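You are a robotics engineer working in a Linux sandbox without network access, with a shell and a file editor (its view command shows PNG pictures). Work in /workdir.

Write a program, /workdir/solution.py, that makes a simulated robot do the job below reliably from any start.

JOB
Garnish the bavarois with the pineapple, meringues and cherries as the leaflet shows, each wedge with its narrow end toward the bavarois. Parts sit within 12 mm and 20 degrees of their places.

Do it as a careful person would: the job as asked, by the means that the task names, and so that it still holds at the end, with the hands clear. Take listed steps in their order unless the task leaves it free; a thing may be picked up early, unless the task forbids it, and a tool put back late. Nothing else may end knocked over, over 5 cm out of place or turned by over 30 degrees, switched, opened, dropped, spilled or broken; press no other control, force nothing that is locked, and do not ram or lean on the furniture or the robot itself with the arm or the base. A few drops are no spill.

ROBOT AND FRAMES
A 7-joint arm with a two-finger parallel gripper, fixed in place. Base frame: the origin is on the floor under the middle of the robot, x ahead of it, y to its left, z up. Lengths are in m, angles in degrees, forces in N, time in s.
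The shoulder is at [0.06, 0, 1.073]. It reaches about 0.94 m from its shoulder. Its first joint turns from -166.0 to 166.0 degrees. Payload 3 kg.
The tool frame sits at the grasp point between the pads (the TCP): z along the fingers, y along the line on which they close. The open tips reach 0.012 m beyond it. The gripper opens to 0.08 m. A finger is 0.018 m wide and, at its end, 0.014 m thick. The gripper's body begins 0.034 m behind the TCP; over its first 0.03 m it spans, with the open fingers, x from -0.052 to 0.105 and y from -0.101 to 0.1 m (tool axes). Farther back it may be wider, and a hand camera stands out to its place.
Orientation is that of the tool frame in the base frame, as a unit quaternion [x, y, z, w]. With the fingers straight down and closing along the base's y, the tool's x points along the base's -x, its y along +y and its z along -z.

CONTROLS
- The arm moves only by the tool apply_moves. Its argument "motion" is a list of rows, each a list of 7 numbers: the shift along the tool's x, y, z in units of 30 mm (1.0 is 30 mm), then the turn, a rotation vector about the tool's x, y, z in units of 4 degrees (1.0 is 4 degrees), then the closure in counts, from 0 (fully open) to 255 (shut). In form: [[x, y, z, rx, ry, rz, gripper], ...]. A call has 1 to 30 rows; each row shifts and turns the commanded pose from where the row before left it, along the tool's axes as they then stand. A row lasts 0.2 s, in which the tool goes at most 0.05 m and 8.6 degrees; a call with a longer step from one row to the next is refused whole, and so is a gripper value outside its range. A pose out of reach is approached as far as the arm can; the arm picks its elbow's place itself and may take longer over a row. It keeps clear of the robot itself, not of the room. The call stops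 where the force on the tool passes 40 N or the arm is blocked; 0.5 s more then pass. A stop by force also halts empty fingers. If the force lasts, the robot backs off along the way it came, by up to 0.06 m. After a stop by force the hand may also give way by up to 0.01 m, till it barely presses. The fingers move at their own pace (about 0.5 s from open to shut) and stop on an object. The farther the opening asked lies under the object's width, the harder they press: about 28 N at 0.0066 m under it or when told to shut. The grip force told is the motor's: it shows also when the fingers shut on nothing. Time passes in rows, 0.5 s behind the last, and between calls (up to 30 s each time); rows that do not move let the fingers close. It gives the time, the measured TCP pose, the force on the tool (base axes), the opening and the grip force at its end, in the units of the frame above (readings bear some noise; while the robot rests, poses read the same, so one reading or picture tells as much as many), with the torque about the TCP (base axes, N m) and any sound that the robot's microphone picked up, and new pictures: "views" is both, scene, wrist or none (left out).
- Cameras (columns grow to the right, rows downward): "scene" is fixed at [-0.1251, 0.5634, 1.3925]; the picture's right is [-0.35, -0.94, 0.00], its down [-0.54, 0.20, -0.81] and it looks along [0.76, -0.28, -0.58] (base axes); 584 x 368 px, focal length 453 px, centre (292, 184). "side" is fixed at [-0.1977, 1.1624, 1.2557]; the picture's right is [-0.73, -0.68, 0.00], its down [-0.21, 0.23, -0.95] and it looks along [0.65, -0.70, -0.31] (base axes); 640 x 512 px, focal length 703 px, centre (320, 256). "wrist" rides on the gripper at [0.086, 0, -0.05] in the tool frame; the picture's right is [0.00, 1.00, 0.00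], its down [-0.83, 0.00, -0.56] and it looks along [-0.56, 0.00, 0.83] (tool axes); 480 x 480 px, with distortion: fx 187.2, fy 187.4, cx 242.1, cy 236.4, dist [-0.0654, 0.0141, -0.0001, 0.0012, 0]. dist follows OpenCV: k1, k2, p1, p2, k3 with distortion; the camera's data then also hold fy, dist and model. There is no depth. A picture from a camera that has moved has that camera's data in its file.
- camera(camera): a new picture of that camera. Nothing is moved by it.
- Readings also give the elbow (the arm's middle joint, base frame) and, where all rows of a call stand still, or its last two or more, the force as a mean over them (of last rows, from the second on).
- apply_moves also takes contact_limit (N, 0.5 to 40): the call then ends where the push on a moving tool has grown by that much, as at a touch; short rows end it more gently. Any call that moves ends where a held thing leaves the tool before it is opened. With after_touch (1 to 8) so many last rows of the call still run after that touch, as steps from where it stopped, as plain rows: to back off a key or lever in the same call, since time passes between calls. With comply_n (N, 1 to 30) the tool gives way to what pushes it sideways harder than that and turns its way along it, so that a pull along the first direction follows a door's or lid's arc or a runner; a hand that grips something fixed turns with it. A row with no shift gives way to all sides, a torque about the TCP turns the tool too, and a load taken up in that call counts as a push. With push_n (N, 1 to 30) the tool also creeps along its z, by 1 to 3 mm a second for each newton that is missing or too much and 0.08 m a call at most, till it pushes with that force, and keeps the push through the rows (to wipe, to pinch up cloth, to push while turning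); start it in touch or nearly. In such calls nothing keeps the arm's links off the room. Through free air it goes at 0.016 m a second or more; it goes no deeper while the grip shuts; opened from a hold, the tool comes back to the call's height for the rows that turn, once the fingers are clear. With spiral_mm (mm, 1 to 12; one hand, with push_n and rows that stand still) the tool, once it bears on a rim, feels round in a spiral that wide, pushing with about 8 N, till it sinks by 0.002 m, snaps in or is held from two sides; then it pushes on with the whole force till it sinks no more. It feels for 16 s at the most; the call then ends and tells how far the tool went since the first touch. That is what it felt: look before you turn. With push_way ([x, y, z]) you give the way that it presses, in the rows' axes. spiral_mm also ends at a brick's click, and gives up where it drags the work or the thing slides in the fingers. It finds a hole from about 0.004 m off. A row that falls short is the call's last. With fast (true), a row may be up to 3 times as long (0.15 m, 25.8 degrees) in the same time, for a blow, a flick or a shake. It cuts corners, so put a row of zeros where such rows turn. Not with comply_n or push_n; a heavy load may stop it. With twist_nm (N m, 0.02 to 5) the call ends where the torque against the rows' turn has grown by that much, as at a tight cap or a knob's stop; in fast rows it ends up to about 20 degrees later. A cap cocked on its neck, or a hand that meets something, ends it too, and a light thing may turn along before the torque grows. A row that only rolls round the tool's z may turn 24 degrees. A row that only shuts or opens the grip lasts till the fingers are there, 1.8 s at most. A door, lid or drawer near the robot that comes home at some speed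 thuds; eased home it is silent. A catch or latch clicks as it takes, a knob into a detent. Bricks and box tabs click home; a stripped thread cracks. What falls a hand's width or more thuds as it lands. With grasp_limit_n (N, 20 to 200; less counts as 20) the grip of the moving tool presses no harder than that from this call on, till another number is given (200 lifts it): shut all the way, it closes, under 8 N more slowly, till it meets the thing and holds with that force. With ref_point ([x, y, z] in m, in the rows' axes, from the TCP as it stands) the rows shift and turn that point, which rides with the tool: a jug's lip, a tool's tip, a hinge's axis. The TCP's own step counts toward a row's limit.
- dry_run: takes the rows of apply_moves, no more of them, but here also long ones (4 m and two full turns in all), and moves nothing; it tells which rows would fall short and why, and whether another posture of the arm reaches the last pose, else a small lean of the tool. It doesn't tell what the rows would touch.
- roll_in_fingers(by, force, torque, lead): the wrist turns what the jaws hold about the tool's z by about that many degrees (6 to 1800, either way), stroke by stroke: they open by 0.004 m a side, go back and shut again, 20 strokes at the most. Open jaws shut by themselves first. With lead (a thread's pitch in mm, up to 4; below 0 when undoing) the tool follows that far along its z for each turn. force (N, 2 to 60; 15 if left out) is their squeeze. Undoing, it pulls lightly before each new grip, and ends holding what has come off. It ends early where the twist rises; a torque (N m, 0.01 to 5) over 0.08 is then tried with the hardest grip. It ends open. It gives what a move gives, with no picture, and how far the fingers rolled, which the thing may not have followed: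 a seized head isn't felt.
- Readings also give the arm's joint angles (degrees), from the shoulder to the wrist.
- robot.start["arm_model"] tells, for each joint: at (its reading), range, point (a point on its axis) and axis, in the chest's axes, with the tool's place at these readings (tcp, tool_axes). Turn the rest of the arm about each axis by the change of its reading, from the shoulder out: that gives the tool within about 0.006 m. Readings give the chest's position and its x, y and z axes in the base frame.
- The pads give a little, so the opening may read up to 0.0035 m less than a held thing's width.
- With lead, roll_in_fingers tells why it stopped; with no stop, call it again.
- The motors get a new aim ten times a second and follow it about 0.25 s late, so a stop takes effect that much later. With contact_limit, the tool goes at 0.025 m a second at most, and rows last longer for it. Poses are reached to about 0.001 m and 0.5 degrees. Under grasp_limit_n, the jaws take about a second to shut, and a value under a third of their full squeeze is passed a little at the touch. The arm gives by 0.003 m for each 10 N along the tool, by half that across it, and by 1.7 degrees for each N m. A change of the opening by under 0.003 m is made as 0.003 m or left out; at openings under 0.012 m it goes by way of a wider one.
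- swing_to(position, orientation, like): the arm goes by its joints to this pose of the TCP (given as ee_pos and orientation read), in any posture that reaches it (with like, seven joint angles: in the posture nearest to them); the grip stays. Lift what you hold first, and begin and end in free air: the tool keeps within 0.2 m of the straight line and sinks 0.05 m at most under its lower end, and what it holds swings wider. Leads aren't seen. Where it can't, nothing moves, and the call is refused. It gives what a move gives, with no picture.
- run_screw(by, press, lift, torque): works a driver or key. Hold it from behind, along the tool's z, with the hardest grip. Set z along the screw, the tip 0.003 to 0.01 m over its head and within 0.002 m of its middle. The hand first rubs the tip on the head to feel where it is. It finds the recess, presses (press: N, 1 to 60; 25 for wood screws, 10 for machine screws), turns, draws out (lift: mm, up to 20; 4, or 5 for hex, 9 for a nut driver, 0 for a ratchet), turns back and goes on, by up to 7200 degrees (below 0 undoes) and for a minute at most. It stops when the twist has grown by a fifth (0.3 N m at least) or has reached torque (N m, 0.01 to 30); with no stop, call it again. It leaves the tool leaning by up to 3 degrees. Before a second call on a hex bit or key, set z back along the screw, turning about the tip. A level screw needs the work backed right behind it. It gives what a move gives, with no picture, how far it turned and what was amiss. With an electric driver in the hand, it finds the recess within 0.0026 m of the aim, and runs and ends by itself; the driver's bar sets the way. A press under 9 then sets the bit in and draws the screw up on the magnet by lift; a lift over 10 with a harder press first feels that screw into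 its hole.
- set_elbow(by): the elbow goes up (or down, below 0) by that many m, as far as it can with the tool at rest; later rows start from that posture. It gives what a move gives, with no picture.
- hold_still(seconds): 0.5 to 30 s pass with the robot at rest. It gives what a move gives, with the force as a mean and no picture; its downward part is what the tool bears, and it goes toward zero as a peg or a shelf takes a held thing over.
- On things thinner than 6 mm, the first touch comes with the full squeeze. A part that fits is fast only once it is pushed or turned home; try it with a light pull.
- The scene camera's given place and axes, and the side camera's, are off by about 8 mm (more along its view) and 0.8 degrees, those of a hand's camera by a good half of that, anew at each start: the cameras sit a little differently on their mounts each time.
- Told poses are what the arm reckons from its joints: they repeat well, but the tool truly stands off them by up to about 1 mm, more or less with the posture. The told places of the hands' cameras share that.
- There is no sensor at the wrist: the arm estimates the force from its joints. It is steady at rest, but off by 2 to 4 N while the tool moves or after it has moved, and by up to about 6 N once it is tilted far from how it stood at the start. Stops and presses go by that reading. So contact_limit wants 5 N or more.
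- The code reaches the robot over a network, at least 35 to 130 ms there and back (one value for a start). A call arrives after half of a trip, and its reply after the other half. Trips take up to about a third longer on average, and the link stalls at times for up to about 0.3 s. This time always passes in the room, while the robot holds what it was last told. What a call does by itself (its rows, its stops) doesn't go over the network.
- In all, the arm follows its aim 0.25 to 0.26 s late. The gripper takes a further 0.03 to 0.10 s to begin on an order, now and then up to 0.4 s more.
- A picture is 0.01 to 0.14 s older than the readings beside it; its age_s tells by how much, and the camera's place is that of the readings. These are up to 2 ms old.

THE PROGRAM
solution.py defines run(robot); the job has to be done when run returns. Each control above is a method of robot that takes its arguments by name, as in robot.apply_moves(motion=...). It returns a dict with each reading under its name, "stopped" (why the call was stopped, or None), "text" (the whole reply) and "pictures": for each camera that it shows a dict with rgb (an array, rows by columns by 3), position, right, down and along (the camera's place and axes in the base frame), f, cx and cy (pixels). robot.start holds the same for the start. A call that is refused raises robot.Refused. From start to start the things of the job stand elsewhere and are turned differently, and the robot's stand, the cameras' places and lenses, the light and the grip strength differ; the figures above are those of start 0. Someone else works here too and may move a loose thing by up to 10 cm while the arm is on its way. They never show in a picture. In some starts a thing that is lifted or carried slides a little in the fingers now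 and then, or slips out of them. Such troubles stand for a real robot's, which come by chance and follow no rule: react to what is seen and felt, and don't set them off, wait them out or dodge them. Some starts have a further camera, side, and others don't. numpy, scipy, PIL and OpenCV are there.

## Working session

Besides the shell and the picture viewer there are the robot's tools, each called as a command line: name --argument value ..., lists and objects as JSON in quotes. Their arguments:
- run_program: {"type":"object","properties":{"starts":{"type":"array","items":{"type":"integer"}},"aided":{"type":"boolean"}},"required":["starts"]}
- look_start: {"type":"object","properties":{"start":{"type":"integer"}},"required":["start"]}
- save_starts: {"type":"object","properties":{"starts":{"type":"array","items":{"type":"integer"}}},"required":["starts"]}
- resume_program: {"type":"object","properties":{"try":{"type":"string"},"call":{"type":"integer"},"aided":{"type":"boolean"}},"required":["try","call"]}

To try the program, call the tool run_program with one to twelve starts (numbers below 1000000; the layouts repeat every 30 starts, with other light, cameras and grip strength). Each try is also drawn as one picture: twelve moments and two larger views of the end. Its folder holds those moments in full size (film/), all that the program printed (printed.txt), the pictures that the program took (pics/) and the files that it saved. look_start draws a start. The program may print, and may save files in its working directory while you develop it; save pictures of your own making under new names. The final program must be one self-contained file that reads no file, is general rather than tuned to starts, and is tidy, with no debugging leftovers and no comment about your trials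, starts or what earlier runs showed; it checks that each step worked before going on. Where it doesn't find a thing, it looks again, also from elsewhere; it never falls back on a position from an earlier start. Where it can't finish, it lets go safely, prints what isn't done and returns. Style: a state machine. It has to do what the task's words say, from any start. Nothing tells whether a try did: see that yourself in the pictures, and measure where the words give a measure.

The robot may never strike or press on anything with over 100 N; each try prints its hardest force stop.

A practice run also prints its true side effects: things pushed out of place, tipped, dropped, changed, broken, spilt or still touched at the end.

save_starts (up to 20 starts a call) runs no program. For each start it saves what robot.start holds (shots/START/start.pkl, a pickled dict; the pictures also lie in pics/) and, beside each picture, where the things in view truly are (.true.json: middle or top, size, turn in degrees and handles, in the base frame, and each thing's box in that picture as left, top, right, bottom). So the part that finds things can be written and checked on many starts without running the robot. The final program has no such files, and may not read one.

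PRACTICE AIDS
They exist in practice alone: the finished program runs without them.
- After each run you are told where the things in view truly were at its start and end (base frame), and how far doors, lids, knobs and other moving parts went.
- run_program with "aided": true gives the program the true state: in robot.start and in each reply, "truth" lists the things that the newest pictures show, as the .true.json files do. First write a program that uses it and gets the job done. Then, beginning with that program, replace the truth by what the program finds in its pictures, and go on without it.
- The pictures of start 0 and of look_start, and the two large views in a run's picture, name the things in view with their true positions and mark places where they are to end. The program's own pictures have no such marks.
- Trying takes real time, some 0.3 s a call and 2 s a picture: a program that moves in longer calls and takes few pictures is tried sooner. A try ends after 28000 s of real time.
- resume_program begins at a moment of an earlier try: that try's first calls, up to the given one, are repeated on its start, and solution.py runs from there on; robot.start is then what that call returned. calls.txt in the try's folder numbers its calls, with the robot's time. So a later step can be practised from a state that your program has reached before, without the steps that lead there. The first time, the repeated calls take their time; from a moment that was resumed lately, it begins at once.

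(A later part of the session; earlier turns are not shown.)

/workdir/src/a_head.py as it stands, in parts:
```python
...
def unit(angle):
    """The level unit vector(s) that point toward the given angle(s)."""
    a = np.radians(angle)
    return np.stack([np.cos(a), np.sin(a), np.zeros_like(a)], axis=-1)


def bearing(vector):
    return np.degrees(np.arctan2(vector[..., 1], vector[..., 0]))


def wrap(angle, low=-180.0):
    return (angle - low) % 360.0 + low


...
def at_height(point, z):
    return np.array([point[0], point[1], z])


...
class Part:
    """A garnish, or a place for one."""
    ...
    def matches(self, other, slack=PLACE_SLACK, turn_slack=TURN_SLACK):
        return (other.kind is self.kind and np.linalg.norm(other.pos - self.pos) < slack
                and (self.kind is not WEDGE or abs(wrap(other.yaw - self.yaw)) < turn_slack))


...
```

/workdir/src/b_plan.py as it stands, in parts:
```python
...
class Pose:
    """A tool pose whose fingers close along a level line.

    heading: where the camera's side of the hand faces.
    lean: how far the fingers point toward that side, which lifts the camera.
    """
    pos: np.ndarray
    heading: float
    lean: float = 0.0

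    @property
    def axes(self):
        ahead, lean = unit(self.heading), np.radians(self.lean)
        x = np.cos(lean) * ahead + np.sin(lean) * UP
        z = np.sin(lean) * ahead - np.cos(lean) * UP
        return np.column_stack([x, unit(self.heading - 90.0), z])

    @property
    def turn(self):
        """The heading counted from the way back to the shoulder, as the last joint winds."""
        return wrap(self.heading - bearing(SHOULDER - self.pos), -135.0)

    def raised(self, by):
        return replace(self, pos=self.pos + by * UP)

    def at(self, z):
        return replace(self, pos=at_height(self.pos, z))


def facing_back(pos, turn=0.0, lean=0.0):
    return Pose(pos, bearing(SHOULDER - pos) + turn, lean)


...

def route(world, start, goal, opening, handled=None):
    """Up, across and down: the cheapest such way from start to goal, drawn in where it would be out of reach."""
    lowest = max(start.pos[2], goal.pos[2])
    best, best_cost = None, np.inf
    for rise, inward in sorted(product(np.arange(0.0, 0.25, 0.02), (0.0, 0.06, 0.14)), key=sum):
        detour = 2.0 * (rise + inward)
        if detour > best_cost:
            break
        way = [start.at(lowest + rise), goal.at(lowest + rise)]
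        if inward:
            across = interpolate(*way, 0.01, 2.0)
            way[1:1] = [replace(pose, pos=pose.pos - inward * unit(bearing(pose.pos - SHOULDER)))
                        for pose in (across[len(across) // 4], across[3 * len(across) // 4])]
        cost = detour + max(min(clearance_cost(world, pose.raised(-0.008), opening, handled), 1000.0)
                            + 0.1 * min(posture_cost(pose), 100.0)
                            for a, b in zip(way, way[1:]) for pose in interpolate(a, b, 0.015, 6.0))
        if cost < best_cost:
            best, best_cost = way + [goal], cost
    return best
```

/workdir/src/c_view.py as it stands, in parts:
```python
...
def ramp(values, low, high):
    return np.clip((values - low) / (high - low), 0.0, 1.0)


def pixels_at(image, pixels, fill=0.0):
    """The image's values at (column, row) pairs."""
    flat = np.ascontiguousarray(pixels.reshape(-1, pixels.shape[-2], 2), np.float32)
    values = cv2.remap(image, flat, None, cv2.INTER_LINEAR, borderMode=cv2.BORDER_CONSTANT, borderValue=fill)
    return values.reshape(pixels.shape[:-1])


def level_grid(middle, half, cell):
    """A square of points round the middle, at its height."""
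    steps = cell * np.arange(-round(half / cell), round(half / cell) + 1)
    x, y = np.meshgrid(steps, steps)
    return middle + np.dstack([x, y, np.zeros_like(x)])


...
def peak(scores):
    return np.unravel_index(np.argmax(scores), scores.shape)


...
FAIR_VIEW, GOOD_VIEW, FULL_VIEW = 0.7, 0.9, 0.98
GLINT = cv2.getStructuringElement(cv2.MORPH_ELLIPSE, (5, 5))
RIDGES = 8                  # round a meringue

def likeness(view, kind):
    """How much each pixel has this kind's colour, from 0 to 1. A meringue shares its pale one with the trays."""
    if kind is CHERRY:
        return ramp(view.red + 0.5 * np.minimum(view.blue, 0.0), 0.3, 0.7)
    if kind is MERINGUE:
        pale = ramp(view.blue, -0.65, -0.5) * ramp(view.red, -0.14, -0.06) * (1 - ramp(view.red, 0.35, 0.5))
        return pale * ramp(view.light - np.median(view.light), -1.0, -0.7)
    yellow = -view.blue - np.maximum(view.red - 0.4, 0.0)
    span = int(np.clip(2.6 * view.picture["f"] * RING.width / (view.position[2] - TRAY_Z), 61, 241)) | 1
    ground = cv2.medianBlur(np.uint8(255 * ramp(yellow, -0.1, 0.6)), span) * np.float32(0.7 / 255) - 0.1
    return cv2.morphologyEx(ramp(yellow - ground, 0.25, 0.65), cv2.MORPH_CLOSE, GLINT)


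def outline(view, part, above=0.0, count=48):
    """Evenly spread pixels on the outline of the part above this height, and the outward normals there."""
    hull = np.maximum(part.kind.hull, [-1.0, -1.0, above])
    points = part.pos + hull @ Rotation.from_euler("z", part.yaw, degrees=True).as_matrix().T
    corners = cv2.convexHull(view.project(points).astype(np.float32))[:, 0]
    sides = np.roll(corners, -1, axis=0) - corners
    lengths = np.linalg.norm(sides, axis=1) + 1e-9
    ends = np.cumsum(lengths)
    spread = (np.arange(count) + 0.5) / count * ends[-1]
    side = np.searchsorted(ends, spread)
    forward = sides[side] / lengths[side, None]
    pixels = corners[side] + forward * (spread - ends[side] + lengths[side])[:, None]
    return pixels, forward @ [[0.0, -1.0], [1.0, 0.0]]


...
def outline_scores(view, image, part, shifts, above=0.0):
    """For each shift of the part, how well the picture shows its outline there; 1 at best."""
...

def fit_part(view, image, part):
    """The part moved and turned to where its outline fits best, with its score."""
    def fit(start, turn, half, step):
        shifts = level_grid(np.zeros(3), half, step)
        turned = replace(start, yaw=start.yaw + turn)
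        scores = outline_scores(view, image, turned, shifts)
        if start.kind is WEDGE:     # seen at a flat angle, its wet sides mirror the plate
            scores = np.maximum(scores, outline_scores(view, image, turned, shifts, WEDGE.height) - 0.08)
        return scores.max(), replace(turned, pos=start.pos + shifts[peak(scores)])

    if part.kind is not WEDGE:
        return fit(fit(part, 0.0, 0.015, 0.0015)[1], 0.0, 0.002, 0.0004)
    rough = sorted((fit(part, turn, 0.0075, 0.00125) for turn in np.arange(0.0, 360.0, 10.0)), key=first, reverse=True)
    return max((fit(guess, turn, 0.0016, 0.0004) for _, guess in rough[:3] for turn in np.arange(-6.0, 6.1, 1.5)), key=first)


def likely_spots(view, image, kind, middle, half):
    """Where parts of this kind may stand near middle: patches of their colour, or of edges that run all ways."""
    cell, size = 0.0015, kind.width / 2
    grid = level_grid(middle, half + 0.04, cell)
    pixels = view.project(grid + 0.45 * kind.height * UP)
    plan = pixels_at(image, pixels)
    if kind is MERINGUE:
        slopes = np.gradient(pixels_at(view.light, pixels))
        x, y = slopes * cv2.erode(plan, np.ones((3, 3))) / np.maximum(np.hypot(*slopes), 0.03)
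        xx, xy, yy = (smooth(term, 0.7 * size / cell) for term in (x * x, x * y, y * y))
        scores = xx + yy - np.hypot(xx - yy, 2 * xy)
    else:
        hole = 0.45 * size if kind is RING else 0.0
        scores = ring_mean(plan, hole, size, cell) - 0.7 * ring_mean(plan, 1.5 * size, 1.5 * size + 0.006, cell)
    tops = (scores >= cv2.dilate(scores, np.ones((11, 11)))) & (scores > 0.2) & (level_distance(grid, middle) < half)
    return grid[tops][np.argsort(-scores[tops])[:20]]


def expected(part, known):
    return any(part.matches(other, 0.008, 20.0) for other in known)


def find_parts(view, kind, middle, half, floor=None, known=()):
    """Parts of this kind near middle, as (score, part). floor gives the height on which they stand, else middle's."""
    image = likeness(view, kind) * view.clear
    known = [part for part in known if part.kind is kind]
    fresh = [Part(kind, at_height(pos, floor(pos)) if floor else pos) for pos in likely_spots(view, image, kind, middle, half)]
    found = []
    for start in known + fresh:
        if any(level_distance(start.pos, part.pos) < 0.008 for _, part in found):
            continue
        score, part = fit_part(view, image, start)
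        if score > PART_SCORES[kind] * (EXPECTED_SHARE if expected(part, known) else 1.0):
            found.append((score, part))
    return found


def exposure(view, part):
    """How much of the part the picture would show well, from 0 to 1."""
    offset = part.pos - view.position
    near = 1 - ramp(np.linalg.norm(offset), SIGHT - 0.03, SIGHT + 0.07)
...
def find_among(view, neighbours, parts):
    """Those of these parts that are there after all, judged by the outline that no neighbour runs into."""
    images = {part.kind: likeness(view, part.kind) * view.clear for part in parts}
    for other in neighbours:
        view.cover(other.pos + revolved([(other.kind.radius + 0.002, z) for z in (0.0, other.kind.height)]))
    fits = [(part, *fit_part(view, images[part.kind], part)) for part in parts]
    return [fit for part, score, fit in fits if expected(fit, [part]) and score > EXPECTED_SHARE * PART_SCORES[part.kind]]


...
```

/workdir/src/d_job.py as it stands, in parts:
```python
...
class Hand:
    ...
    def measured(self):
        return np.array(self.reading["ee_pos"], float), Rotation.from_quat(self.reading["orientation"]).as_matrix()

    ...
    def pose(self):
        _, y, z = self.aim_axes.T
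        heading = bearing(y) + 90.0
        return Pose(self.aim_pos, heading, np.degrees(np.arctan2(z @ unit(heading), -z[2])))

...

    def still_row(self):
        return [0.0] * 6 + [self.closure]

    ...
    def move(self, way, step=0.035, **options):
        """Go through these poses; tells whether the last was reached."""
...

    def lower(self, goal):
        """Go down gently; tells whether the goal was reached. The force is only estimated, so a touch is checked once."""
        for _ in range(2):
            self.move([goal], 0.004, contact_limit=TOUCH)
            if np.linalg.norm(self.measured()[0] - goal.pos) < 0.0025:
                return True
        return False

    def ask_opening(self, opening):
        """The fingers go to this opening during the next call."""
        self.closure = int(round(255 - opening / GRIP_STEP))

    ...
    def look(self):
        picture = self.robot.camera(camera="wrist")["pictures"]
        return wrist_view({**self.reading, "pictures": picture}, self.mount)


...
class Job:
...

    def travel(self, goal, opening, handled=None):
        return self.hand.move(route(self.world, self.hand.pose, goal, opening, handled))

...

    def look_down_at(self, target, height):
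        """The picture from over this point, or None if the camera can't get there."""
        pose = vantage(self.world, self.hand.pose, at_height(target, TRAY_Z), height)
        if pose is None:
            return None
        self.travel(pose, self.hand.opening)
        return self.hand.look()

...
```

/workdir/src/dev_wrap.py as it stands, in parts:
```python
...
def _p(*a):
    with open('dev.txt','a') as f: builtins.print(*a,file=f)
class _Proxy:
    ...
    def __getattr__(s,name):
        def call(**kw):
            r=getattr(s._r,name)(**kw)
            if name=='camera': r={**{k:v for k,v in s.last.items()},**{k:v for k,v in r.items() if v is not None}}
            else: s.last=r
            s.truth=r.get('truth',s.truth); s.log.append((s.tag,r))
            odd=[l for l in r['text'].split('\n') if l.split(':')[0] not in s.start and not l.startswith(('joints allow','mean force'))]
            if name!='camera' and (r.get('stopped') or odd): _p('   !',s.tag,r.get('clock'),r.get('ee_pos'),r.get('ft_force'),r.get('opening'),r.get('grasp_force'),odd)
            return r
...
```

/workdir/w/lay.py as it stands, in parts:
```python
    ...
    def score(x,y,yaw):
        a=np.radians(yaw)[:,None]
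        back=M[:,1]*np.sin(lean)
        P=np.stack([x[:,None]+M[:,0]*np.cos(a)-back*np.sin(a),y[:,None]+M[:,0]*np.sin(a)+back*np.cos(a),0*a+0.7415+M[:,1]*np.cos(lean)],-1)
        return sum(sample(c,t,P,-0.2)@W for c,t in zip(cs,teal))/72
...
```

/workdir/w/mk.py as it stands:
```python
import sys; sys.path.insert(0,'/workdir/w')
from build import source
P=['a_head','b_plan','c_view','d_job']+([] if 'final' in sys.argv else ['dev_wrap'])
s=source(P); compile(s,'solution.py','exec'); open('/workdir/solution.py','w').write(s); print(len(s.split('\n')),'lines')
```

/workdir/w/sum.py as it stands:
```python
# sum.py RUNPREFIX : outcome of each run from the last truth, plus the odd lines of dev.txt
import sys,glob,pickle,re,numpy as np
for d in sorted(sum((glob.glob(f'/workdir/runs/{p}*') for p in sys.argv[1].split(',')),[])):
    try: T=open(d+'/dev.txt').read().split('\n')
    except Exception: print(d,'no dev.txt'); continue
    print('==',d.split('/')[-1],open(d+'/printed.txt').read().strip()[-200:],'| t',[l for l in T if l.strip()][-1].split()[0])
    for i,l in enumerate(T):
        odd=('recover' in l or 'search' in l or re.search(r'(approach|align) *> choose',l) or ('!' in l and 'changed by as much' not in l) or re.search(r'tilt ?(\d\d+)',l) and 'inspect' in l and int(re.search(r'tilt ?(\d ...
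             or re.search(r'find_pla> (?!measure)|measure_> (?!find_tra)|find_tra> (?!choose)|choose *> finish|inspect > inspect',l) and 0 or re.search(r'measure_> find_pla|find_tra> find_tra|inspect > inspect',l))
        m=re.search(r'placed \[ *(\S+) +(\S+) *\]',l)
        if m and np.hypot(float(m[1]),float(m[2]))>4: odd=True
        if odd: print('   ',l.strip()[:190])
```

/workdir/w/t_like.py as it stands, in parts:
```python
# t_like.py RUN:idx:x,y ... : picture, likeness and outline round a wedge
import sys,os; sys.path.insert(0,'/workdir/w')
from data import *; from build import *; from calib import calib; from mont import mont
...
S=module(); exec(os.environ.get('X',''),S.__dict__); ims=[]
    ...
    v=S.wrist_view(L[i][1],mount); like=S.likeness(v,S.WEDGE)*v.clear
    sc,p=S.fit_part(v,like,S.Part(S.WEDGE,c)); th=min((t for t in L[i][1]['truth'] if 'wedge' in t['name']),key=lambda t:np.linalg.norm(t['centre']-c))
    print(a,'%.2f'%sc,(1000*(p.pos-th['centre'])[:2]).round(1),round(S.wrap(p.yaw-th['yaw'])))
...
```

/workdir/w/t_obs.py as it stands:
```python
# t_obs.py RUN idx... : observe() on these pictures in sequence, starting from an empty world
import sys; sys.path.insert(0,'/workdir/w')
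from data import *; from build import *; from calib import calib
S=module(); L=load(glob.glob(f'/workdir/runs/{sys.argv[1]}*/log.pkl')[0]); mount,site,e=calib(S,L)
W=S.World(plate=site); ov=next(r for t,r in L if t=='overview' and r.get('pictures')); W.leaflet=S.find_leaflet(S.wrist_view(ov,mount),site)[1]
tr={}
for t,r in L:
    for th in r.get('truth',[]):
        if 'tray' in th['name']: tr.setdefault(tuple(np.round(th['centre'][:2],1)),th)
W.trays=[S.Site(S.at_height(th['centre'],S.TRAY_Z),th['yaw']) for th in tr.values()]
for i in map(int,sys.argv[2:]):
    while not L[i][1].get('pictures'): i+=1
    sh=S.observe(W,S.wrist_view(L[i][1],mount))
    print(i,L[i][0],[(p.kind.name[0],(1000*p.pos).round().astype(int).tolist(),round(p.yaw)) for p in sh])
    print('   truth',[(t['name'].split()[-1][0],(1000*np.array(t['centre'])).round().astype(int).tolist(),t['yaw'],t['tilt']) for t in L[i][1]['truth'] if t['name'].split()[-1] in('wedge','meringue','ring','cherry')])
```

View /tmp/m.png

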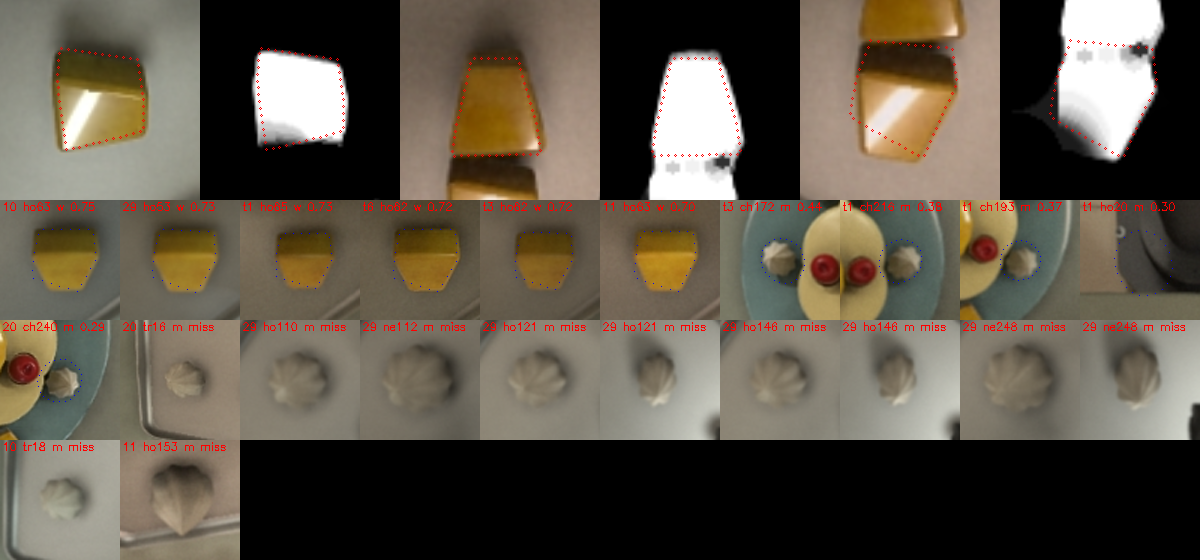

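```bash
cd /workdir && cat > w/ed.py <<'E'
A,B,C,D=['/workdir/src/%s.py'%n for n in('a_head','b_plan','c_view','d_job')]
def sub(path,old,new):
    s=open(path).read(); assert s.count(old)==1,(path,old,s.count(old)); open(path,'w').write(s.replace(old,new))
def between(path,start,end,new):
    s=open(path).read(); assert s.count(start)==1,(start,s.count(start)); a=s.index(start); b=s.index(end,a); open(path,'w').write(s[:a]+new+s[b:])
E
python3 - <<'E'
import sys; sys.path.insert(0,'/workdir/w')
from ed import *
between(C,"    yellow = -view.blue - np.maximum","\n\ndef outline(",'''    size = view.picture["f"] * RING.width / (view.position[2] - TRAY_Z)
    span = int(np.clip(2.6 * size, 61, 241)) | 1
    flesh = ramp(over_ground(-view.blue - np.maximum(view.red - 0.4, 0.0), -0.1, 0.6, span), 0.25, 0.65)
    glare = ramp(over_ground(view.light, 2.5, 5.6, span), -0.15, 0.05) * closed(flesh, 0.5 * size)
    return closed(np.maximum(flesh, glare), 5)
''')
sub(C,"GLINT = cv2.getStructuringElement(cv2.MORPH_ELLIPSE, (5, 5))\n","")
sub(C,"def pixels_at(",'''def closed(image, span):
    """The image with dark gaps up to so many pixels wide filled in."""
    return cv2.morphologyEx(image, cv2.MORPH_CLOSE, cv2.getStructuringElement(cv2.MORPH_ELLIPSE, (int(span) | 1,) * 2))


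def over_ground(values, low, high, span):
    """How far each pixel's value lies over the median round it, which is taken to be between low and high."""
    ground = cv2.medianBlur(np.uint8(255 * ramp(values, low, high)), span)
    return values - low - ground * np.float32((high - low) / 255)


def pixels_at(''')
between(C,"def fit_part(","\n\ndef likely_spots",'''def expected(part, known):
    return any(part.matches(other, 0.008, 20.0) for other in known)


def fit_part(view, image, part, known):
    """The part moved and turned to where its outline fits best, with its score."""
    def fit(start, turn, half, step):
        shifts = level_grid(np.zeros(3), half, step)
        turned = replace(start, yaw=wrap(start.yaw + turn))
        scores = outline_scores(view, image, turned, shifts)
        if start.kind is WEDGE:     # seen at a flat angle, its wet sides mirror the plate
            scores = np.maximum(scores, outline_scores(view, image, turned, shifts, WEDGE.height) - 0.08)
        return scores.max(), replace(turned, pos=start.pos + shifts[peak(scores)])

    def merit(result):      # from some sides a wedge has the same outline either way round
        return result[0] + 0.12 * expected(result[1], known)

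    if part.kind is not WEDGE:
        return fit(fit(part, 0.0, 0.015, 0.0015)[1], 0.0, 0.002, 0.0004)
    rough = sorted((fit(part, turn, 0.0075, 0.00125) for turn in np.arange(0.0, 360.0, 10.0)), key=merit, reverse=True)
    return max((fit(guess, turn, 0.0016, 0.0004) for _, guess in rough[:3] for turn in np.arange(-6.0, 6.1, 1.5)), key=merit)
''')
s=open(C).read(); old='''def expected(part, known):
    return any(part.matches(other, 0.008, 20.0) for other in known)


def find_parts('''; assert old in s; open(C,'w').write(s.replace(old,'def find_parts('))
sub(C,"fit_part(view, image, start)","fit_part(view, image, start, known)")
sub(C,"fit_part(view, images[part.kind], part))","fit_part(view, images[part.kind], part, [part]))")
sub('/workdir/w/t_like.py',"S.Part(S.WEDGE,c));","S.Part(S.WEDGE,c),[]);")
# posture
sub(D,"    def still_row(self):",'''    @property
    def twist(self):
        """How far the upper arm is turned about its length; 0 with the elbow straight up."""
        return abs(self.reading["joint angles"][2])

    def still_row(self):''')
sub(D,"    def lower(self, goal):",'''    def raise_elbow(self):
        self.reading = self.robot.set_elbow(by=0.2)

    def swing_straight(self):
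        """Take the same pose with the arm untwisted. The tool swings wide, so it has to be high over everything."""
        position, roll = self.reading["ee_pos"], self.reading["joint angles"][6]
        like = [float(bearing(position - SHOULDER)), 0.0, 0.0, 120.0, 0.0, 50.0, roll]
        self.reading = self.robot.swing_to(position=position, orientation=self.reading["orientation"], like=like)
        self.aim_pos, self.aim_axes = self.measured()

    def lower(self, goal):''')
between(D,"    def travel(self","    def look_down_at",'''    def travel(self, goal, opening):
        """Go to this pose clear of everything. The arm is kept untwisted, since its joints otherwise run out."""
        hand = self.hand
        if hand.twist > 25.0:
            hand.raise_elbow()
        if hand.twist > 75.0 and not hand.held:
            self.stand_back(self.world.plate.pos)
            hand.swing_straight()
        return hand.move(route(self.world, hand.pose, goal, opening))

    def stand_back(self, target, turn=0.0):
        goal = facing_back(at_height(target, SAFE_Z) - 0.16 * unit(bearing(target - SHOULDER)), turn)
        self.hand.move([self.hand.pose.at(max(SAFE_Z, self.hand.pose.pos[2])), goal])

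    def look_from_afar(self, target, turn=0.0):
        self.hand.ask_opening(MAX_OPENING)
        self.stand_back(target, turn)
        return self.hand.look()

''')
sub(B,"def route(world, start, goal, opening, handled=None):","def route(world, start, goal, opening):")
sub(B,"pose.raised(-0.008), opening, handled)","pose.raised(-0.008), opening)")
sub('/workdir/src/dev_wrap.py',"if not l.startswith(('joints allow','mean force'))" if 0 else "l.startswith(('joints allow','mean force'))]","l.startswith(('joints allow','mean force','stops so far'))]")
sub('/workdir/src/dev_wrap.py',"            if name!='camera' and (r.get","            if name=='swing_to': _p('   ! swing',s.tag,r['joint angles'])\n            if name not in('camera','set_elbow') and (r.get")
E
sed -i 's/if odd: print(.*/if odd and (n:=n+1)<14: print("   ",l.strip()[:170])/; s/^    for i,l in enumerate(T):/    n=0\n    for i,l in enumerate(T):/' w/sum.py; python3 w/mk.py; python3 w/t_obs.py 027_start10 47 63 | cut -c1-300
```

```text
1370 lines
49 hover [('r', [21, 633, 744], 0), ('w', [83, 567, 744], -142)]
   truth [('r', [21, 632, 751], 13.0, 0), ('w', [413, 569, 756], -1.0, 0), ('m', [615, 634, 757], 3.0, 0), ('c', [621, 515, 753], 3.0, 0), ('w', [217, 566, 756], 178.0, 0), ('m', [525, 629, 757], 3.0, 0), ('c', [531, 511, 753], 3.0, 0), ('w', [82, 567, 752], -142.0, 0), ('m', [618, 572, 757], 3.0, 0
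63 hover [('w', [-2, 546, 744], -152)]
   truth [('r', [21, 632, 751], 13.0, 0), ('w', [413, 569, 756], -1.0, 0), ('m', [615, 634, 757], 3.0, 0), ('c', [621, 515, 753], 3.0, 0), ('w', [217, 566, 756], 178.0, 0), ('m', [525, 629, 757], 3.0, 0), ('c', [531, 511, 753], 3.0, 0), ('w', [316, 668, 756], 90.0, 0), ('m', [618, 572, 757], 3.0, 0)
```

run_program --starts '[7,13,14,16,17,18,19,21]' --aided true

```text
start 7: the program ran to its end; ended at 469 s after 275 calls; force stops 0; side effects: none; picture: runs/030_start7/film.png
truly, at the start (base frame, m): pineapple ring middle [-0.012, 0.631, 0.751], turned 6.0 degrees; pineapple wedge middle [0.05, 0.487, 0.752], turned 26.0 degrees; meringue middle [0.586, 0.656, 0.757], turned 1.0 degrees; cocktail cherry middle [0.588, 0.537, 0.753], turned 1.0 degrees; pineapple wedge middle [-0.04, 0.477, 0.752], turned 106.0 degrees; meringue middle [0.496, 0.655, 0.757], turned 1.0 degrees; cocktail cherry middle [0.498, 0.536, 0.753], turned 1.0 degrees; pineapple wedge middle [0.042, 0.559, 0.752], turned -149.0 degrees; meringue middle [0.587, 0.594, 0.757], turned 1.0 degrees; cocktail cherry middle [0.588, 0.484, 0.753], turned 1.0 degrees; pineapple wedge middle [-0.048, 0.549, 0.752], turned -54.0 degrees; meringue middle [0.497, 0.593, 0.757], turned 1.0 degrees; cocktail cherry middle [0.498, 0.483, 0.753], turned 1.0 degrees; bavarois middle [0.265, 0.568, 0.779], turned 0.0 degrees
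truly, at the end (base frame, m): pineapple ring middle [0.265, 0.569, 0.825], turned -19.0 degrees; pineapple wedge middle [0.167, 0.57, 0.756], turned 175.0 degrees; meringue middle [0.335, 0.499, 0.761], turned 94.0 degrees; cocktail cherry middle [0.295, 0.598, 0.822], turned -21.0 degrees; pineapple wedge middle [0.267, 0.669, 0.756], turned 89.0 degrees; meringue middle [0.194, 0.5, 0.761], turned -14.0 degrees; cocktail cherry middle [0.235, 0.539, 0.822], turned -31.0 degrees; pineapple wedge middle [0.363, 0.568, 0.756], turned 0.0 degrees; meringue middle [0.197, 0.64, 0.761], turned -89.0 degrees; cocktail cherry middle [0.295, 0.539, 0.822], turned 57.0 degrees; pineapple wedge middle [0.264, 0.473, 0.756], turned -87.0 degrees; meringue middle [0.333, 0.636, 0.761], turned -84.0 degrees; cocktail cherry middle [0.236, 0.598, 0.822], turned 59.0 degrees; bavarois middle [0.265, 0.568, 0.779], turned 0.0 degrees; baking tray middle [0.542, 0.57, 0.746], turned 1.0 degrees; baking tray middle [-0.003, 0.557, 0.746], turned 6.0 degrees
The bavarois is garnished.

start 13: the program ran to its end; ended at 440 s after 256 calls; force stops 0; side effects: none; picture: runs/030_start13/film.png
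truly, at the start (base frame, m): pineapple ring middle [0.063, 0.523, 0.751], turned -7.0 degrees; pineapple wedge middle [0.09, 0.369, 0.752], turned 13.0 degrees; meringue middle [0.63, 0.528, 0.757], turned -6.0 degrees; cocktail cherry middle [0.617, 0.41, 0.753], turned -6.0 degrees; pineapple wedge middle [0.0, 0.379, 0.752], turned 93.0 degrees; meringue middle [0.541, 0.538, 0.757], turned -6.0 degrees; cocktail cherry middle [0.527, 0.42, 0.753], turned -6.0 degrees; pineapple wedge middle [0.098, 0.44, 0.752], turned -162.0 degrees; meringue middle [0.623, 0.466, 0.757], turned -6.0 degrees; cocktail cherry middle [0.611, 0.357, 0.753], turned -6.0 degrees; pineapple wedge middle [0.009, 0.451, 0.752], turned -67.0 degrees; meringue middle [0.534, 0.476, 0.757], turned -6.0 degrees; cocktail cherry middle [0.521, 0.367, 0.753], turned -6.0 degrees; bavarois middle [0.315, 0.468, 0.779], turned 0.0 degrees; baking tray middle [0.576, 0.448, 0.746], turned -6.0 degrees
truly, at the end (base frame, m): pineapple ring middle [0.315, 0.467, 0.825], turned -27.0 degrees; pineapple wedge middle [0.313, 0.566, 0.756], turned 88.0 degrees; meringue middle [0.385, 0.398, 0.761], turned 61.0 degrees; cocktail cherry middle [0.344, 0.438, 0.822], turned 74.0 degrees; pineapple wedge middle [0.413, 0.467, 0.756], turned 0.0 degrees; meringue middle [0.384, 0.536, 0.761], turned -69.0 degrees; cocktail cherry middle [0.284, 0.497, 0.822], turned 60.0 degrees; pineapple wedge middle [0.216, 0.467, 0.756], turned -179.0 degrees; meringue middle [0.245, 0.397, 0.761], turned 93.0 degrees; cocktail cherry middle [0.286, 0.438, 0.822], turned -29.0 degrees; pineapple wedge middle [0.314, 0.371, 0.756], turned -89.0 degrees; meringue middle [0.244, 0.535, 0.761], turned 50.0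 degrees; cocktail cherry middle [0.345, 0.497, 0.822], turned -37.0 degrees; bavarois middle [0.315, 0.468, 0.779], turned 0.0 degrees; baking tray middle [0.054, 0.449, 0.746], turned -7.0 degrees; leaflet middle [0.176, 0.791, 0.873], turned 4.0 degrees
The bavarois is garnished.

start 14: the program ran to its end; ended at 433 s after 257 calls; force stops 0; side effects: none; picture: runs/030_start14/film.png
truly, at the start (base frame, m): pineapple ring middle [0.161, 0.539, 0.751], turned -9.0 degrees; pineapple wedge middle [0.182, 0.384, 0.752], turned 11.0 degrees; meringue middle [0.747, 0.531, 0.757], turned 2.0 degrees; cocktail cherry middle [0.75, 0.412, 0.753], turned 2.0 degrees; pineapple wedge middle [0.093, 0.398, 0.752], turned 91.0 degrees; meringue middle [0.657, 0.528, 0.757], turned 2.0 degrees; cocktail cherry middle [0.66, 0.409, 0.753], turned 2.0 degrees; pineapple wedge middle [0.193, 0.455, 0.752], turned -164.0 degrees; meringue middle [0.749, 0.469, 0.757], turned 2.0 degrees; cocktail cherry middle [0.752, 0.359, 0.753], turned 2.0 degrees; pineapple wedge middle [0.104, 0.469, 0.752], turned -69.0 degrees; meringue middle [0.659, 0.466, 0.757], turned 2.0 degrees; cocktail cherry middle [0.662, 0.356, 0.753], turned 2.0 degrees; bavarois middle [0.415, 0.468, 0.779], turned 0.0 degrees; baking tray middle [0.149, 0.465, 0.746], turned -9.0 degrees
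truly, at the end (base frame, m): pineapple ring middle [0.414, 0.468, 0.825], turned -35.0 degrees; pineapple wedge middle [0.512, 0.467, 0.756], turned -2.0 degrees; meringue middle [0.346, 0.537, 0.761], turned -86.0 degrees; cocktail cherry middle [0.384, 0.497, 0.822], turned 88.0 degrees; pineapple wedge middle [0.414, 0.564, 0.756], turned 90.0 degrees; meringue middle [0.483, 0.4, 0.761], turned 62.0 degrees; cocktail cherry middle [0.444, 0.438, 0.822], turned 77.0 degrees; pineapple wedge middle [0.318, 0.469, 0.756], turned 179.0 degrees; meringue middle [0.484, 0.537, 0.761], turned -169.0 degrees; cocktail cherry middle [0.444, 0.498, 0.822], turned -33.0 degrees; pineapple wedge middle [0.414, 0.372, 0.756], turned -88.0 degrees; meringue middle [0.345, 0.4, 0.761], turned 92.0 degrees; cocktail cherry middle [0.385, 0.439, 0.822], turned -28.0 degrees; bavarois middle [0.415, 0.468, 0.779], turned 0.0 degrees; baking tray middle [0.149, 0.465, 0.746], turned -9.0 degrees; leaflet middle [0.141, 0.793, 0.873], turned -11.0 degrees
The bavarois is garnished.

start 16: the program ran to its end; ended at 418 s after 252 calls; force stops 0; side effects: none; picture: runs/030_start16/film.png
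truly, at the start (base frame, m): pineapple ring middle [0.451, 0.596, 0.751], turned -40.0 degrees; pineapple wedge middle [0.388, 0.453, 0.752], turned -20.0 degrees; meringue middle [0.917, 0.141, 0.757], turned -55.0 degrees; cocktail cherry middle [0.819, 0.073, 0.753], turned -55.0 degrees; pineapple wedge middle [0.32, 0.511, 0.752], turned 60.0 degrees; meringue middle [0.865, 0.215, 0.757], turned -55.0 degrees; cocktail cherry middle [0.768, 0.147, 0.753], turned -55.0 degrees; pineapple wedge middle [0.435, 0.508, 0.752], turned 165.0 degrees; meringue middle [0.866, 0.105, 0.757], turned -55.0 degrees; cocktail cherry middle [0.776, 0.042, 0.753], turned -55.0 degrees; pineapple wedge middle [0.366, 0.566, 0.752], turned -100.0 degrees; meringue middle [0.815, 0.179, 0.757], turned -55.0 degrees; cocktail cherry middle [0.724, 0.116, 0.753], turned -55.0 degrees; bavarois middle [0.624, 0.32, 0.779], turned -45.0 degrees; baking tray middle [0.402, 0.539, 0.746], turned -40.0 degrees
truly, at the end (base frame, m): pineapple ring middle [0.626, 0.32, 0.825], turned -59.0 degrees; pineapple wedge middle [0.557, 0.252, 0.756], turned -133.0 degrees; meringue middle [0.624, 0.223, 0.761], turned 21.0 degrees; cocktail cherry middle [0.583, 0.319, 0.822], turned -81.0 degrees; pineapple wedge middle [0.693, 0.251, 0.756], turned -46.0 degrees; meringue middle [0.528, 0.319, 0.761], turned -69.0 degrees; cocktail cherry middle [0.624, 0.278, 0.822], turned -3.0 degrees; pineapple wedge middle [0.554, 0.388, 0.756], turned 134.0 degrees; meringue middle [0.625, 0.416, 0.761], turned -137.0 degrees; cocktail cherry middle [0.624, 0.361, 0.822], turned 12.0 degrees; pineapple wedge middle [0.694, 0.387, 0.756], turned 45.0 degrees; meringue middle [0.723, 0.318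, 0.761], turned 132.0 degrees; cocktail cherry middle [0.667, 0.319, 0.822], turned -75.0 degrees; bavarois middle [0.624, 0.32, 0.779], turned -45.0 degrees; baking tray middle [0.822, 0.129, 0.746], turned -55.0 degrees; baking tray middle [0.402, 0.539, 0.746], turned -40.0 degrees
The bavarois is garnished.

start 17: the program ran to its end; ended at 414 s after 252 calls; force stops 0; side effects: none; picture: runs/030_start17/film.png
truly, at the start (base frame, m): pineapple ring middle [0.014, 0.585, 0.751], turned -24.0 degrees; pineapple wedge middle [-0.007, 0.43, 0.752], turned -4.0 degrees; meringue middle [0.642, 0.61, 0.757], turned 3.0 degrees; cocktail cherry middle [0.649, 0.491, 0.753], turned 3.0 degrees; pineapple wedge middle [-0.089, 0.467, 0.752], turned 76.0 degrees; meringue middle [0.552, 0.605, 0.757], turned 3.0 degrees; cocktail cherry middle [0.559, 0.486, 0.753], turned 3.0 degrees; pineapple wedge middle [0.023, 0.495, 0.752], turned -179.0 degrees; meringue middle [0.645, 0.548, 0.757], turned 3.0 degrees; cocktail cherry middle [0.651, 0.438, 0.753], turned 3.0 degrees; pineapple wedge middle [-0.059, 0.533, 0.752], turned -84.0 degrees; meringue middle [0.555, 0.543, 0.757], turned 3.0 degrees; cocktail cherry middle [0.562, 0.433, 0.753], turned 3.0 degrees
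truly, at the end (base frame, m): pineapple ring middle [0.314, 0.517, 0.825], turned -18.0 degrees; pineapple wedge middle [0.314, 0.422, 0.756], turned -91.0 degrees; meringue middle [0.246, 0.587, 0.761], turned -90.0 degrees; cocktail cherry middle [0.345, 0.548, 0.822], turned -12.0 degrees; pineapple wedge middle [0.409, 0.518, 0.756], turned 2.0 degrees; meringue middle [0.383, 0.449, 0.761], turned 65.0 degrees; cocktail cherry middle [0.344, 0.488, 0.822], turned 70.0 degrees; pineapple wedge middle [0.218, 0.518, 0.756], turned 179.0 degrees; meringue middle [0.246, 0.45, 0.761], turned 12.0 degrees; cocktail cherry middle [0.286, 0.548, 0.822], turned 57.0 degrees; pineapple wedge middle [0.314, 0.617, 0.756], turned 89.0 degrees; meringue middle [0.383, 0.588, 0.761], turned -80.0 degrees; cocktail cherry middle [0.285, 0.489, 0.822], turned -31.0 degrees; bavarois middle [0.315, 0.518, 0.779], turned 0.0 degrees; baking tray middle [0.602, 0.523, 0.746], turned 3.0 degrees; leaflet middle [0.184, 0.842, 0.873], turned -11.0 degrees
The bavarois is garnished.

start 18: the program ran to its end; ended at 956 s after 523 calls; force stops 0; side effects: none; picture: runs/030_start18/film.png
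truly, at the start (base frame, m): pineapple ring middle [0.429, 0.483, 0.751], turned -30.0 degrees; pineapple wedge middle [0.393, 0.33, 0.752], turned -10.0 degrees; meringue middle [0.892, 0.04, 0.757], turned -20.0 degrees; cocktail cherry middle [0.852, -0.071, 0.753], turned -20.0 degrees; pineapple wedge middle [0.315, 0.375, 0.752], turned 70.0 degrees; meringue middle [0.808, 0.071, 0.757], turned -20.0 degrees; cocktail cherry middle [0.767, -0.041, 0.753], turned -20.0 degrees; pineapple wedge middle [0.429, 0.393, 0.752], turned 175.0 degrees; meringue middle [0.871, -0.018, 0.757], turned -20.0 degrees; cocktail cherry middle [0.834, -0.121, 0.753], turned -20.0 degrees; pineapple wedge middle [0.351, 0.438, 0.752], turned -90.0 degrees; meringue middle [0.787, 0.013, 0.757], turned -20.0 degrees; cocktail cherry middle [0.749, -0.091, 0.753], turned -20.0 degrees
truly, at the end (base frame, m): pineapple ring middle [0.429, 0.483, 0.751], turned -30.0 degrees; pineapple wedge middle [0.521, 0.283, 0.756], turned 135.0 degrees; meringue middle [0.59, 0.116, 0.761], turned 27.0 degrees; cocktail cherry middle [0.852, -0.071, 0.753], turned -20.0 degrees; pineapple wedge middle [0.658, 0.144, 0.756], turned -45.0 degrees; meringue middle [0.857, 0.083, 0.753], turned 53.0 degrees; cocktail cherry middle [0.767, -0.041, 0.753], turned -20.0 degrees; pineapple wedge middle [0.66, 0.284, 0.756], turned 46.0 degrees; meringue middle [0.687, 0.214, 0.761], turned -173.0 degrees; cocktail cherry middle [0.834, -0.121, 0.753], turned -20.0 degrees; pineapple wedge middle [0.521, 0.145, 0.756], turned -135.0 degrees; meringue middle [0.493, 0.214, 0.761], turned 93.0 degrees; cocktail cherry middle [0.749, -0.091, 0.753], turned -20.0 degrees; bavarois middle [0.589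, 0.214, 0.779], turned -45.0 degrees; leaflet middle [0.674, 0.515, 0.873], turned -47.0 degrees; baking tray middle [0.391, 0.418, 0.746], turned -30.0 degrees
Not done; still to be placed: 1 of 4 (meringue), 1 of 1 (ring), 4 of 4 (cherry).

start 19: the program ran to its end; ended at 393 s after 240 calls; force stops 0; side effects: none; picture: runs/030_start19/film.png
truly, at the start (base frame, m): pineapple ring middle [-0.001, 0.616, 0.751], turned 1.0 degrees; pineapple wedge middle [0.046, 0.467, 0.752], turned 21.0 degrees; meringue middle [0.612, 0.592, 0.757], turned 6.0 degrees; cocktail cherry middle [0.623, 0.474, 0.753], turned 6.0 degrees; pineapple wedge middle [-0.044, 0.465, 0.752], turned 101.0 degrees; meringue middle [0.522, 0.583, 0.757], turned 6.0 degrees; cocktail cherry middle [0.534, 0.465, 0.753], turned 6.0 degrees; pineapple wedge middle [0.045, 0.539, 0.752], turned -154.0 degrees; meringue middle [0.618, 0.531, 0.757], turned 6.0 degrees; cocktail cherry middle [0.629, 0.421, 0.753], turned 6.0 degrees; pineapple wedge middle [-0.045, 0.537, 0.752], turned -59.0 degrees; meringue middle [0.528, 0.522, 0.757], turned 6.0 degrees; cocktail cherry middle [0.539, 0.412, 0.753], turned 6.0 degrees; bavarois middle [0.315, 0.518, 0.779], turned 0.0 degrees; baking tray middle [0.0, 0.541, 0.746], turned 1.0 degrees
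truly, at the end (base frame, m): pineapple ring middle [0.315, 0.518, 0.825], turned -23.0 degrees; pineapple wedge middle [0.412, 0.519, 0.756], turned 1.0 degrees; meringue middle [0.388, 0.447, 0.761], turned 65.0 degrees; cocktail cherry middle [0.344, 0.548, 0.822], turned -8.0 degrees; pineapple wedge middle [0.218, 0.518, 0.756], turned -179.0 degrees; meringue middle [0.246, 0.45, 0.761], turned 114.0 degrees; cocktail cherry middle [0.285, 0.548, 0.822], turned 73.0 degrees; pineapple wedge middle [0.314, 0.616, 0.756], turned 87.0 degrees; meringue middle [0.246, 0.588, 0.761], turned -3.0 degrees; cocktail cherry middle [0.345, 0.488, 0.822], turned 59.0 degrees; pineapple wedge middle [0.315, 0.421, 0.756], turned -87.0 degrees; meringue middle [0.384, 0.588, 0.761], turned -41.0 degrees; cocktail cherry middle [0.285, 0.489, 0.822], turned -37.0 degrees; bavarois middle [0.315, 0.518, 0.779], turned 0.0 degrees; baking tray middle [0.575, 0.503, 0.746], turned 6.0 degrees; leaflet middle [0.145, 0.849, 0.873], turned -14.0 degrees
The bavarois is garnished.

start 21: the program ran to its end; ended at 431 s after 251 calls; force stops 0; side effects: none; picture: runs/030_start21/film.png
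truly, at the start (base frame, m): pineapple ring middle [-0.012, 0.629, 0.751], turned -19.0 degrees; pineapple wedge middle [-0.019, 0.473, 0.752], turned 1.0 degrees; meringue middle [0.63, 0.652, 0.757], turned 8.0 degrees; cocktail cherry middle [0.647, 0.534, 0.753], turned 8.0 degrees; pineapple wedge middle [-0.104, 0.503, 0.752], turned 81.0 degrees; meringue middle [0.541, 0.639, 0.757], turned 8.0 degrees; cocktail cherry middle [0.558, 0.521, 0.753], turned 8.0 degrees; pineapple wedge middle [0.005, 0.541, 0.752], turned -174.0 degrees; meringue middle [0.639, 0.591, 0.757], turned 8.0 degrees; cocktail cherry middle [0.655, 0.482, 0.753], turned 8.0 degrees; pineapple wedge middle [-0.08, 0.571, 0.752], turned -79.0 degrees; meringue middle [0.55, 0.578, 0.757], turned 8.0 degrees; cocktail cherry middle [0.566, 0.469, 0.753], turned 8.0 degrees; bavarois middle [0.315, 0.568, 0.779], turned 0.0 degrees; baking tray middle [-0.037, 0.559, 0.746], turned -19.0 degrees; baking tray middle [0.598, 0.561, 0.746], turned 8.0 degrees
truly, at the end (base frame, m): pineapple ring middle [0.315, 0.567, 0.825], turned -20.0 degrees; pineapple wedge middle [0.315, 0.47, 0.756], turned -91.0 degrees; meringue middle [0.246, 0.635, 0.761], turned -93.0 degrees; cocktail cherry middle [0.284, 0.597, 0.823], turned 87.0 degrees; pineapple wedge middle [0.411, 0.567, 0.756], turned 1.0 degrees; meringue middle [0.384, 0.499, 0.761], turned 64.0 degrees; cocktail cherry middle [0.344, 0.538, 0.822], turned 77.0 degrees; pineapple wedge middle [0.218, 0.567, 0.756], turned -178.0 degrees; meringue middle [0.248, 0.499, 0.761], turned 11.0 degrees; cocktail cherry middle [0.344, 0.598, 0.822], turned -32.0 degrees; pineapple wedge middle [0.314, 0.666, 0.756], turned 86.0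 degrees; meringue middle [0.384, 0.635, 0.761], turned -135.0 degrees; cocktail cherry middle [0.285, 0.537, 0.822], turned -33.0 degrees; bavarois middle [0.315, 0.568, 0.779], turned 0.0 degrees; leaflet middle [0.119, 0.896, 0.873], turned 4.0 degrees; baking tray middle [-0.037, 0.559, 0.746], turned -19.0 degrees
The bavarois is garnished.
```

```bash
cd /workdir; python3 w/sum.py 030; grep -n -A32 -m1 "approach meringue" runs/030_start18/dev.txt | cut -c1-210 | tail -5; grep -n -B6 -A12 -m1 "recover" runs/030_start18/dev.txt | cut -c1-230; grep -B3 -A3 "recover" runs/030_start7/dev.txt | cut -c1-200
```

```text
== 030_start13 The bavarois is garnished. | t 440
    ! swing tray [59.3, -32.2, 1.7, 148.8, 1.4, 63.2, -1.1]
    100   42 approach> choose   err [25.9 52.6] y4 n 4414
== 030_start14 The bavarois is garnished. | t 433
    147   81 choose  > search
    159   81 search  > choose    n 4414
== 030_start16 The bavarois is garnished. | t 418
    94   49 approach> choose   err [0.1 0.7] y2 n 4414
    125   66 approach> choose   err [-1.1  4.1] y106 n 4414
    318  189 choose  > search
    321  189 search  > choose    n 4414
    345  205 choose  > search
    347  205 search  > choose    n 4414
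    371  221 choose  > search
    373  221 search  > choose    n 4414
    394  237 choose  > search
    397  237 search  > choose    n 4414
== 030_start17 The bavarois is garnished. | t 414
    100   52 approach> choose   err [-10.4 -39.2] y2 n 4414
    102   54 approach> choose   err [-12.5 -51.1] y2 n 3414
    102   56 choose  > search
    106   56 search  > choose    n 4414
== 030_start18 Not done; still to be placed: 1 of 4 (meringue), 1 of 1 (ring), 4 of 4 (cherry). | t 956
    182  101 inspect > choose   placed [ 172.6 -133.5] tilt119 n 4414
    217  122 choose  > search
    243  122 search  > choose    n 4414
    251  137 approach> choose   err [103.5 108.7] n 4314
    251  139 choose  > search
    288  139 search  > choose    n 4414
    295  158 approach> choose   err [103.2 108.8] n 4314
    295  160 choose  > search
    335  160 search  > choose    n 4414
    345  182 approach> choose   err [103.  109.8] n 4314
    345  184 choose  > search
    379  184 search  > choose    n 4414
    391  206 approach> choose   err [104.5 108.5] n 4314
== 030_start19 The bavarois is garnished. | t 393
    276  166 inspect > choose   placed [ 4.  -2.6] n 4414
== 030_start21 The bavarois is garnished. | t 431
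    154   80 approach> choose   err [42.7 28.7] n 4514
    167   82 approach> choose   err [665.6 289.3] n 4414
    180   85 approach> choose   err [11.   8.3] n 4414
== 030_start7 The bavarois is garnished. | t 469
    75   38 approach> choose   err [-37.1 -49.1] y-4 n 4414
    266  151 inspect > choose   placed [  2.4 139. ] n 4414
    304  176 choose  > search
    324  176 search  > choose    n 4414
60-  379  206 choose  > approach meringue [0.388 0.106 0.74 ] -> [0.687 0.213 0.748] cost 0.57 lean 20 h 17.4 turn -74 -14
61-  391  206 approach> choose   err [104.5 108.5] n 4314
62-  391  209 choose  > search   
63-  426  209 search  > choose    n 4414
64-  426  232 choose  > approach meringue [0.39  0.105 0.74 ] -> [0.687 0.213 0.748] cost 0.62 lean 20 h 17.4 turn 104 -14
```

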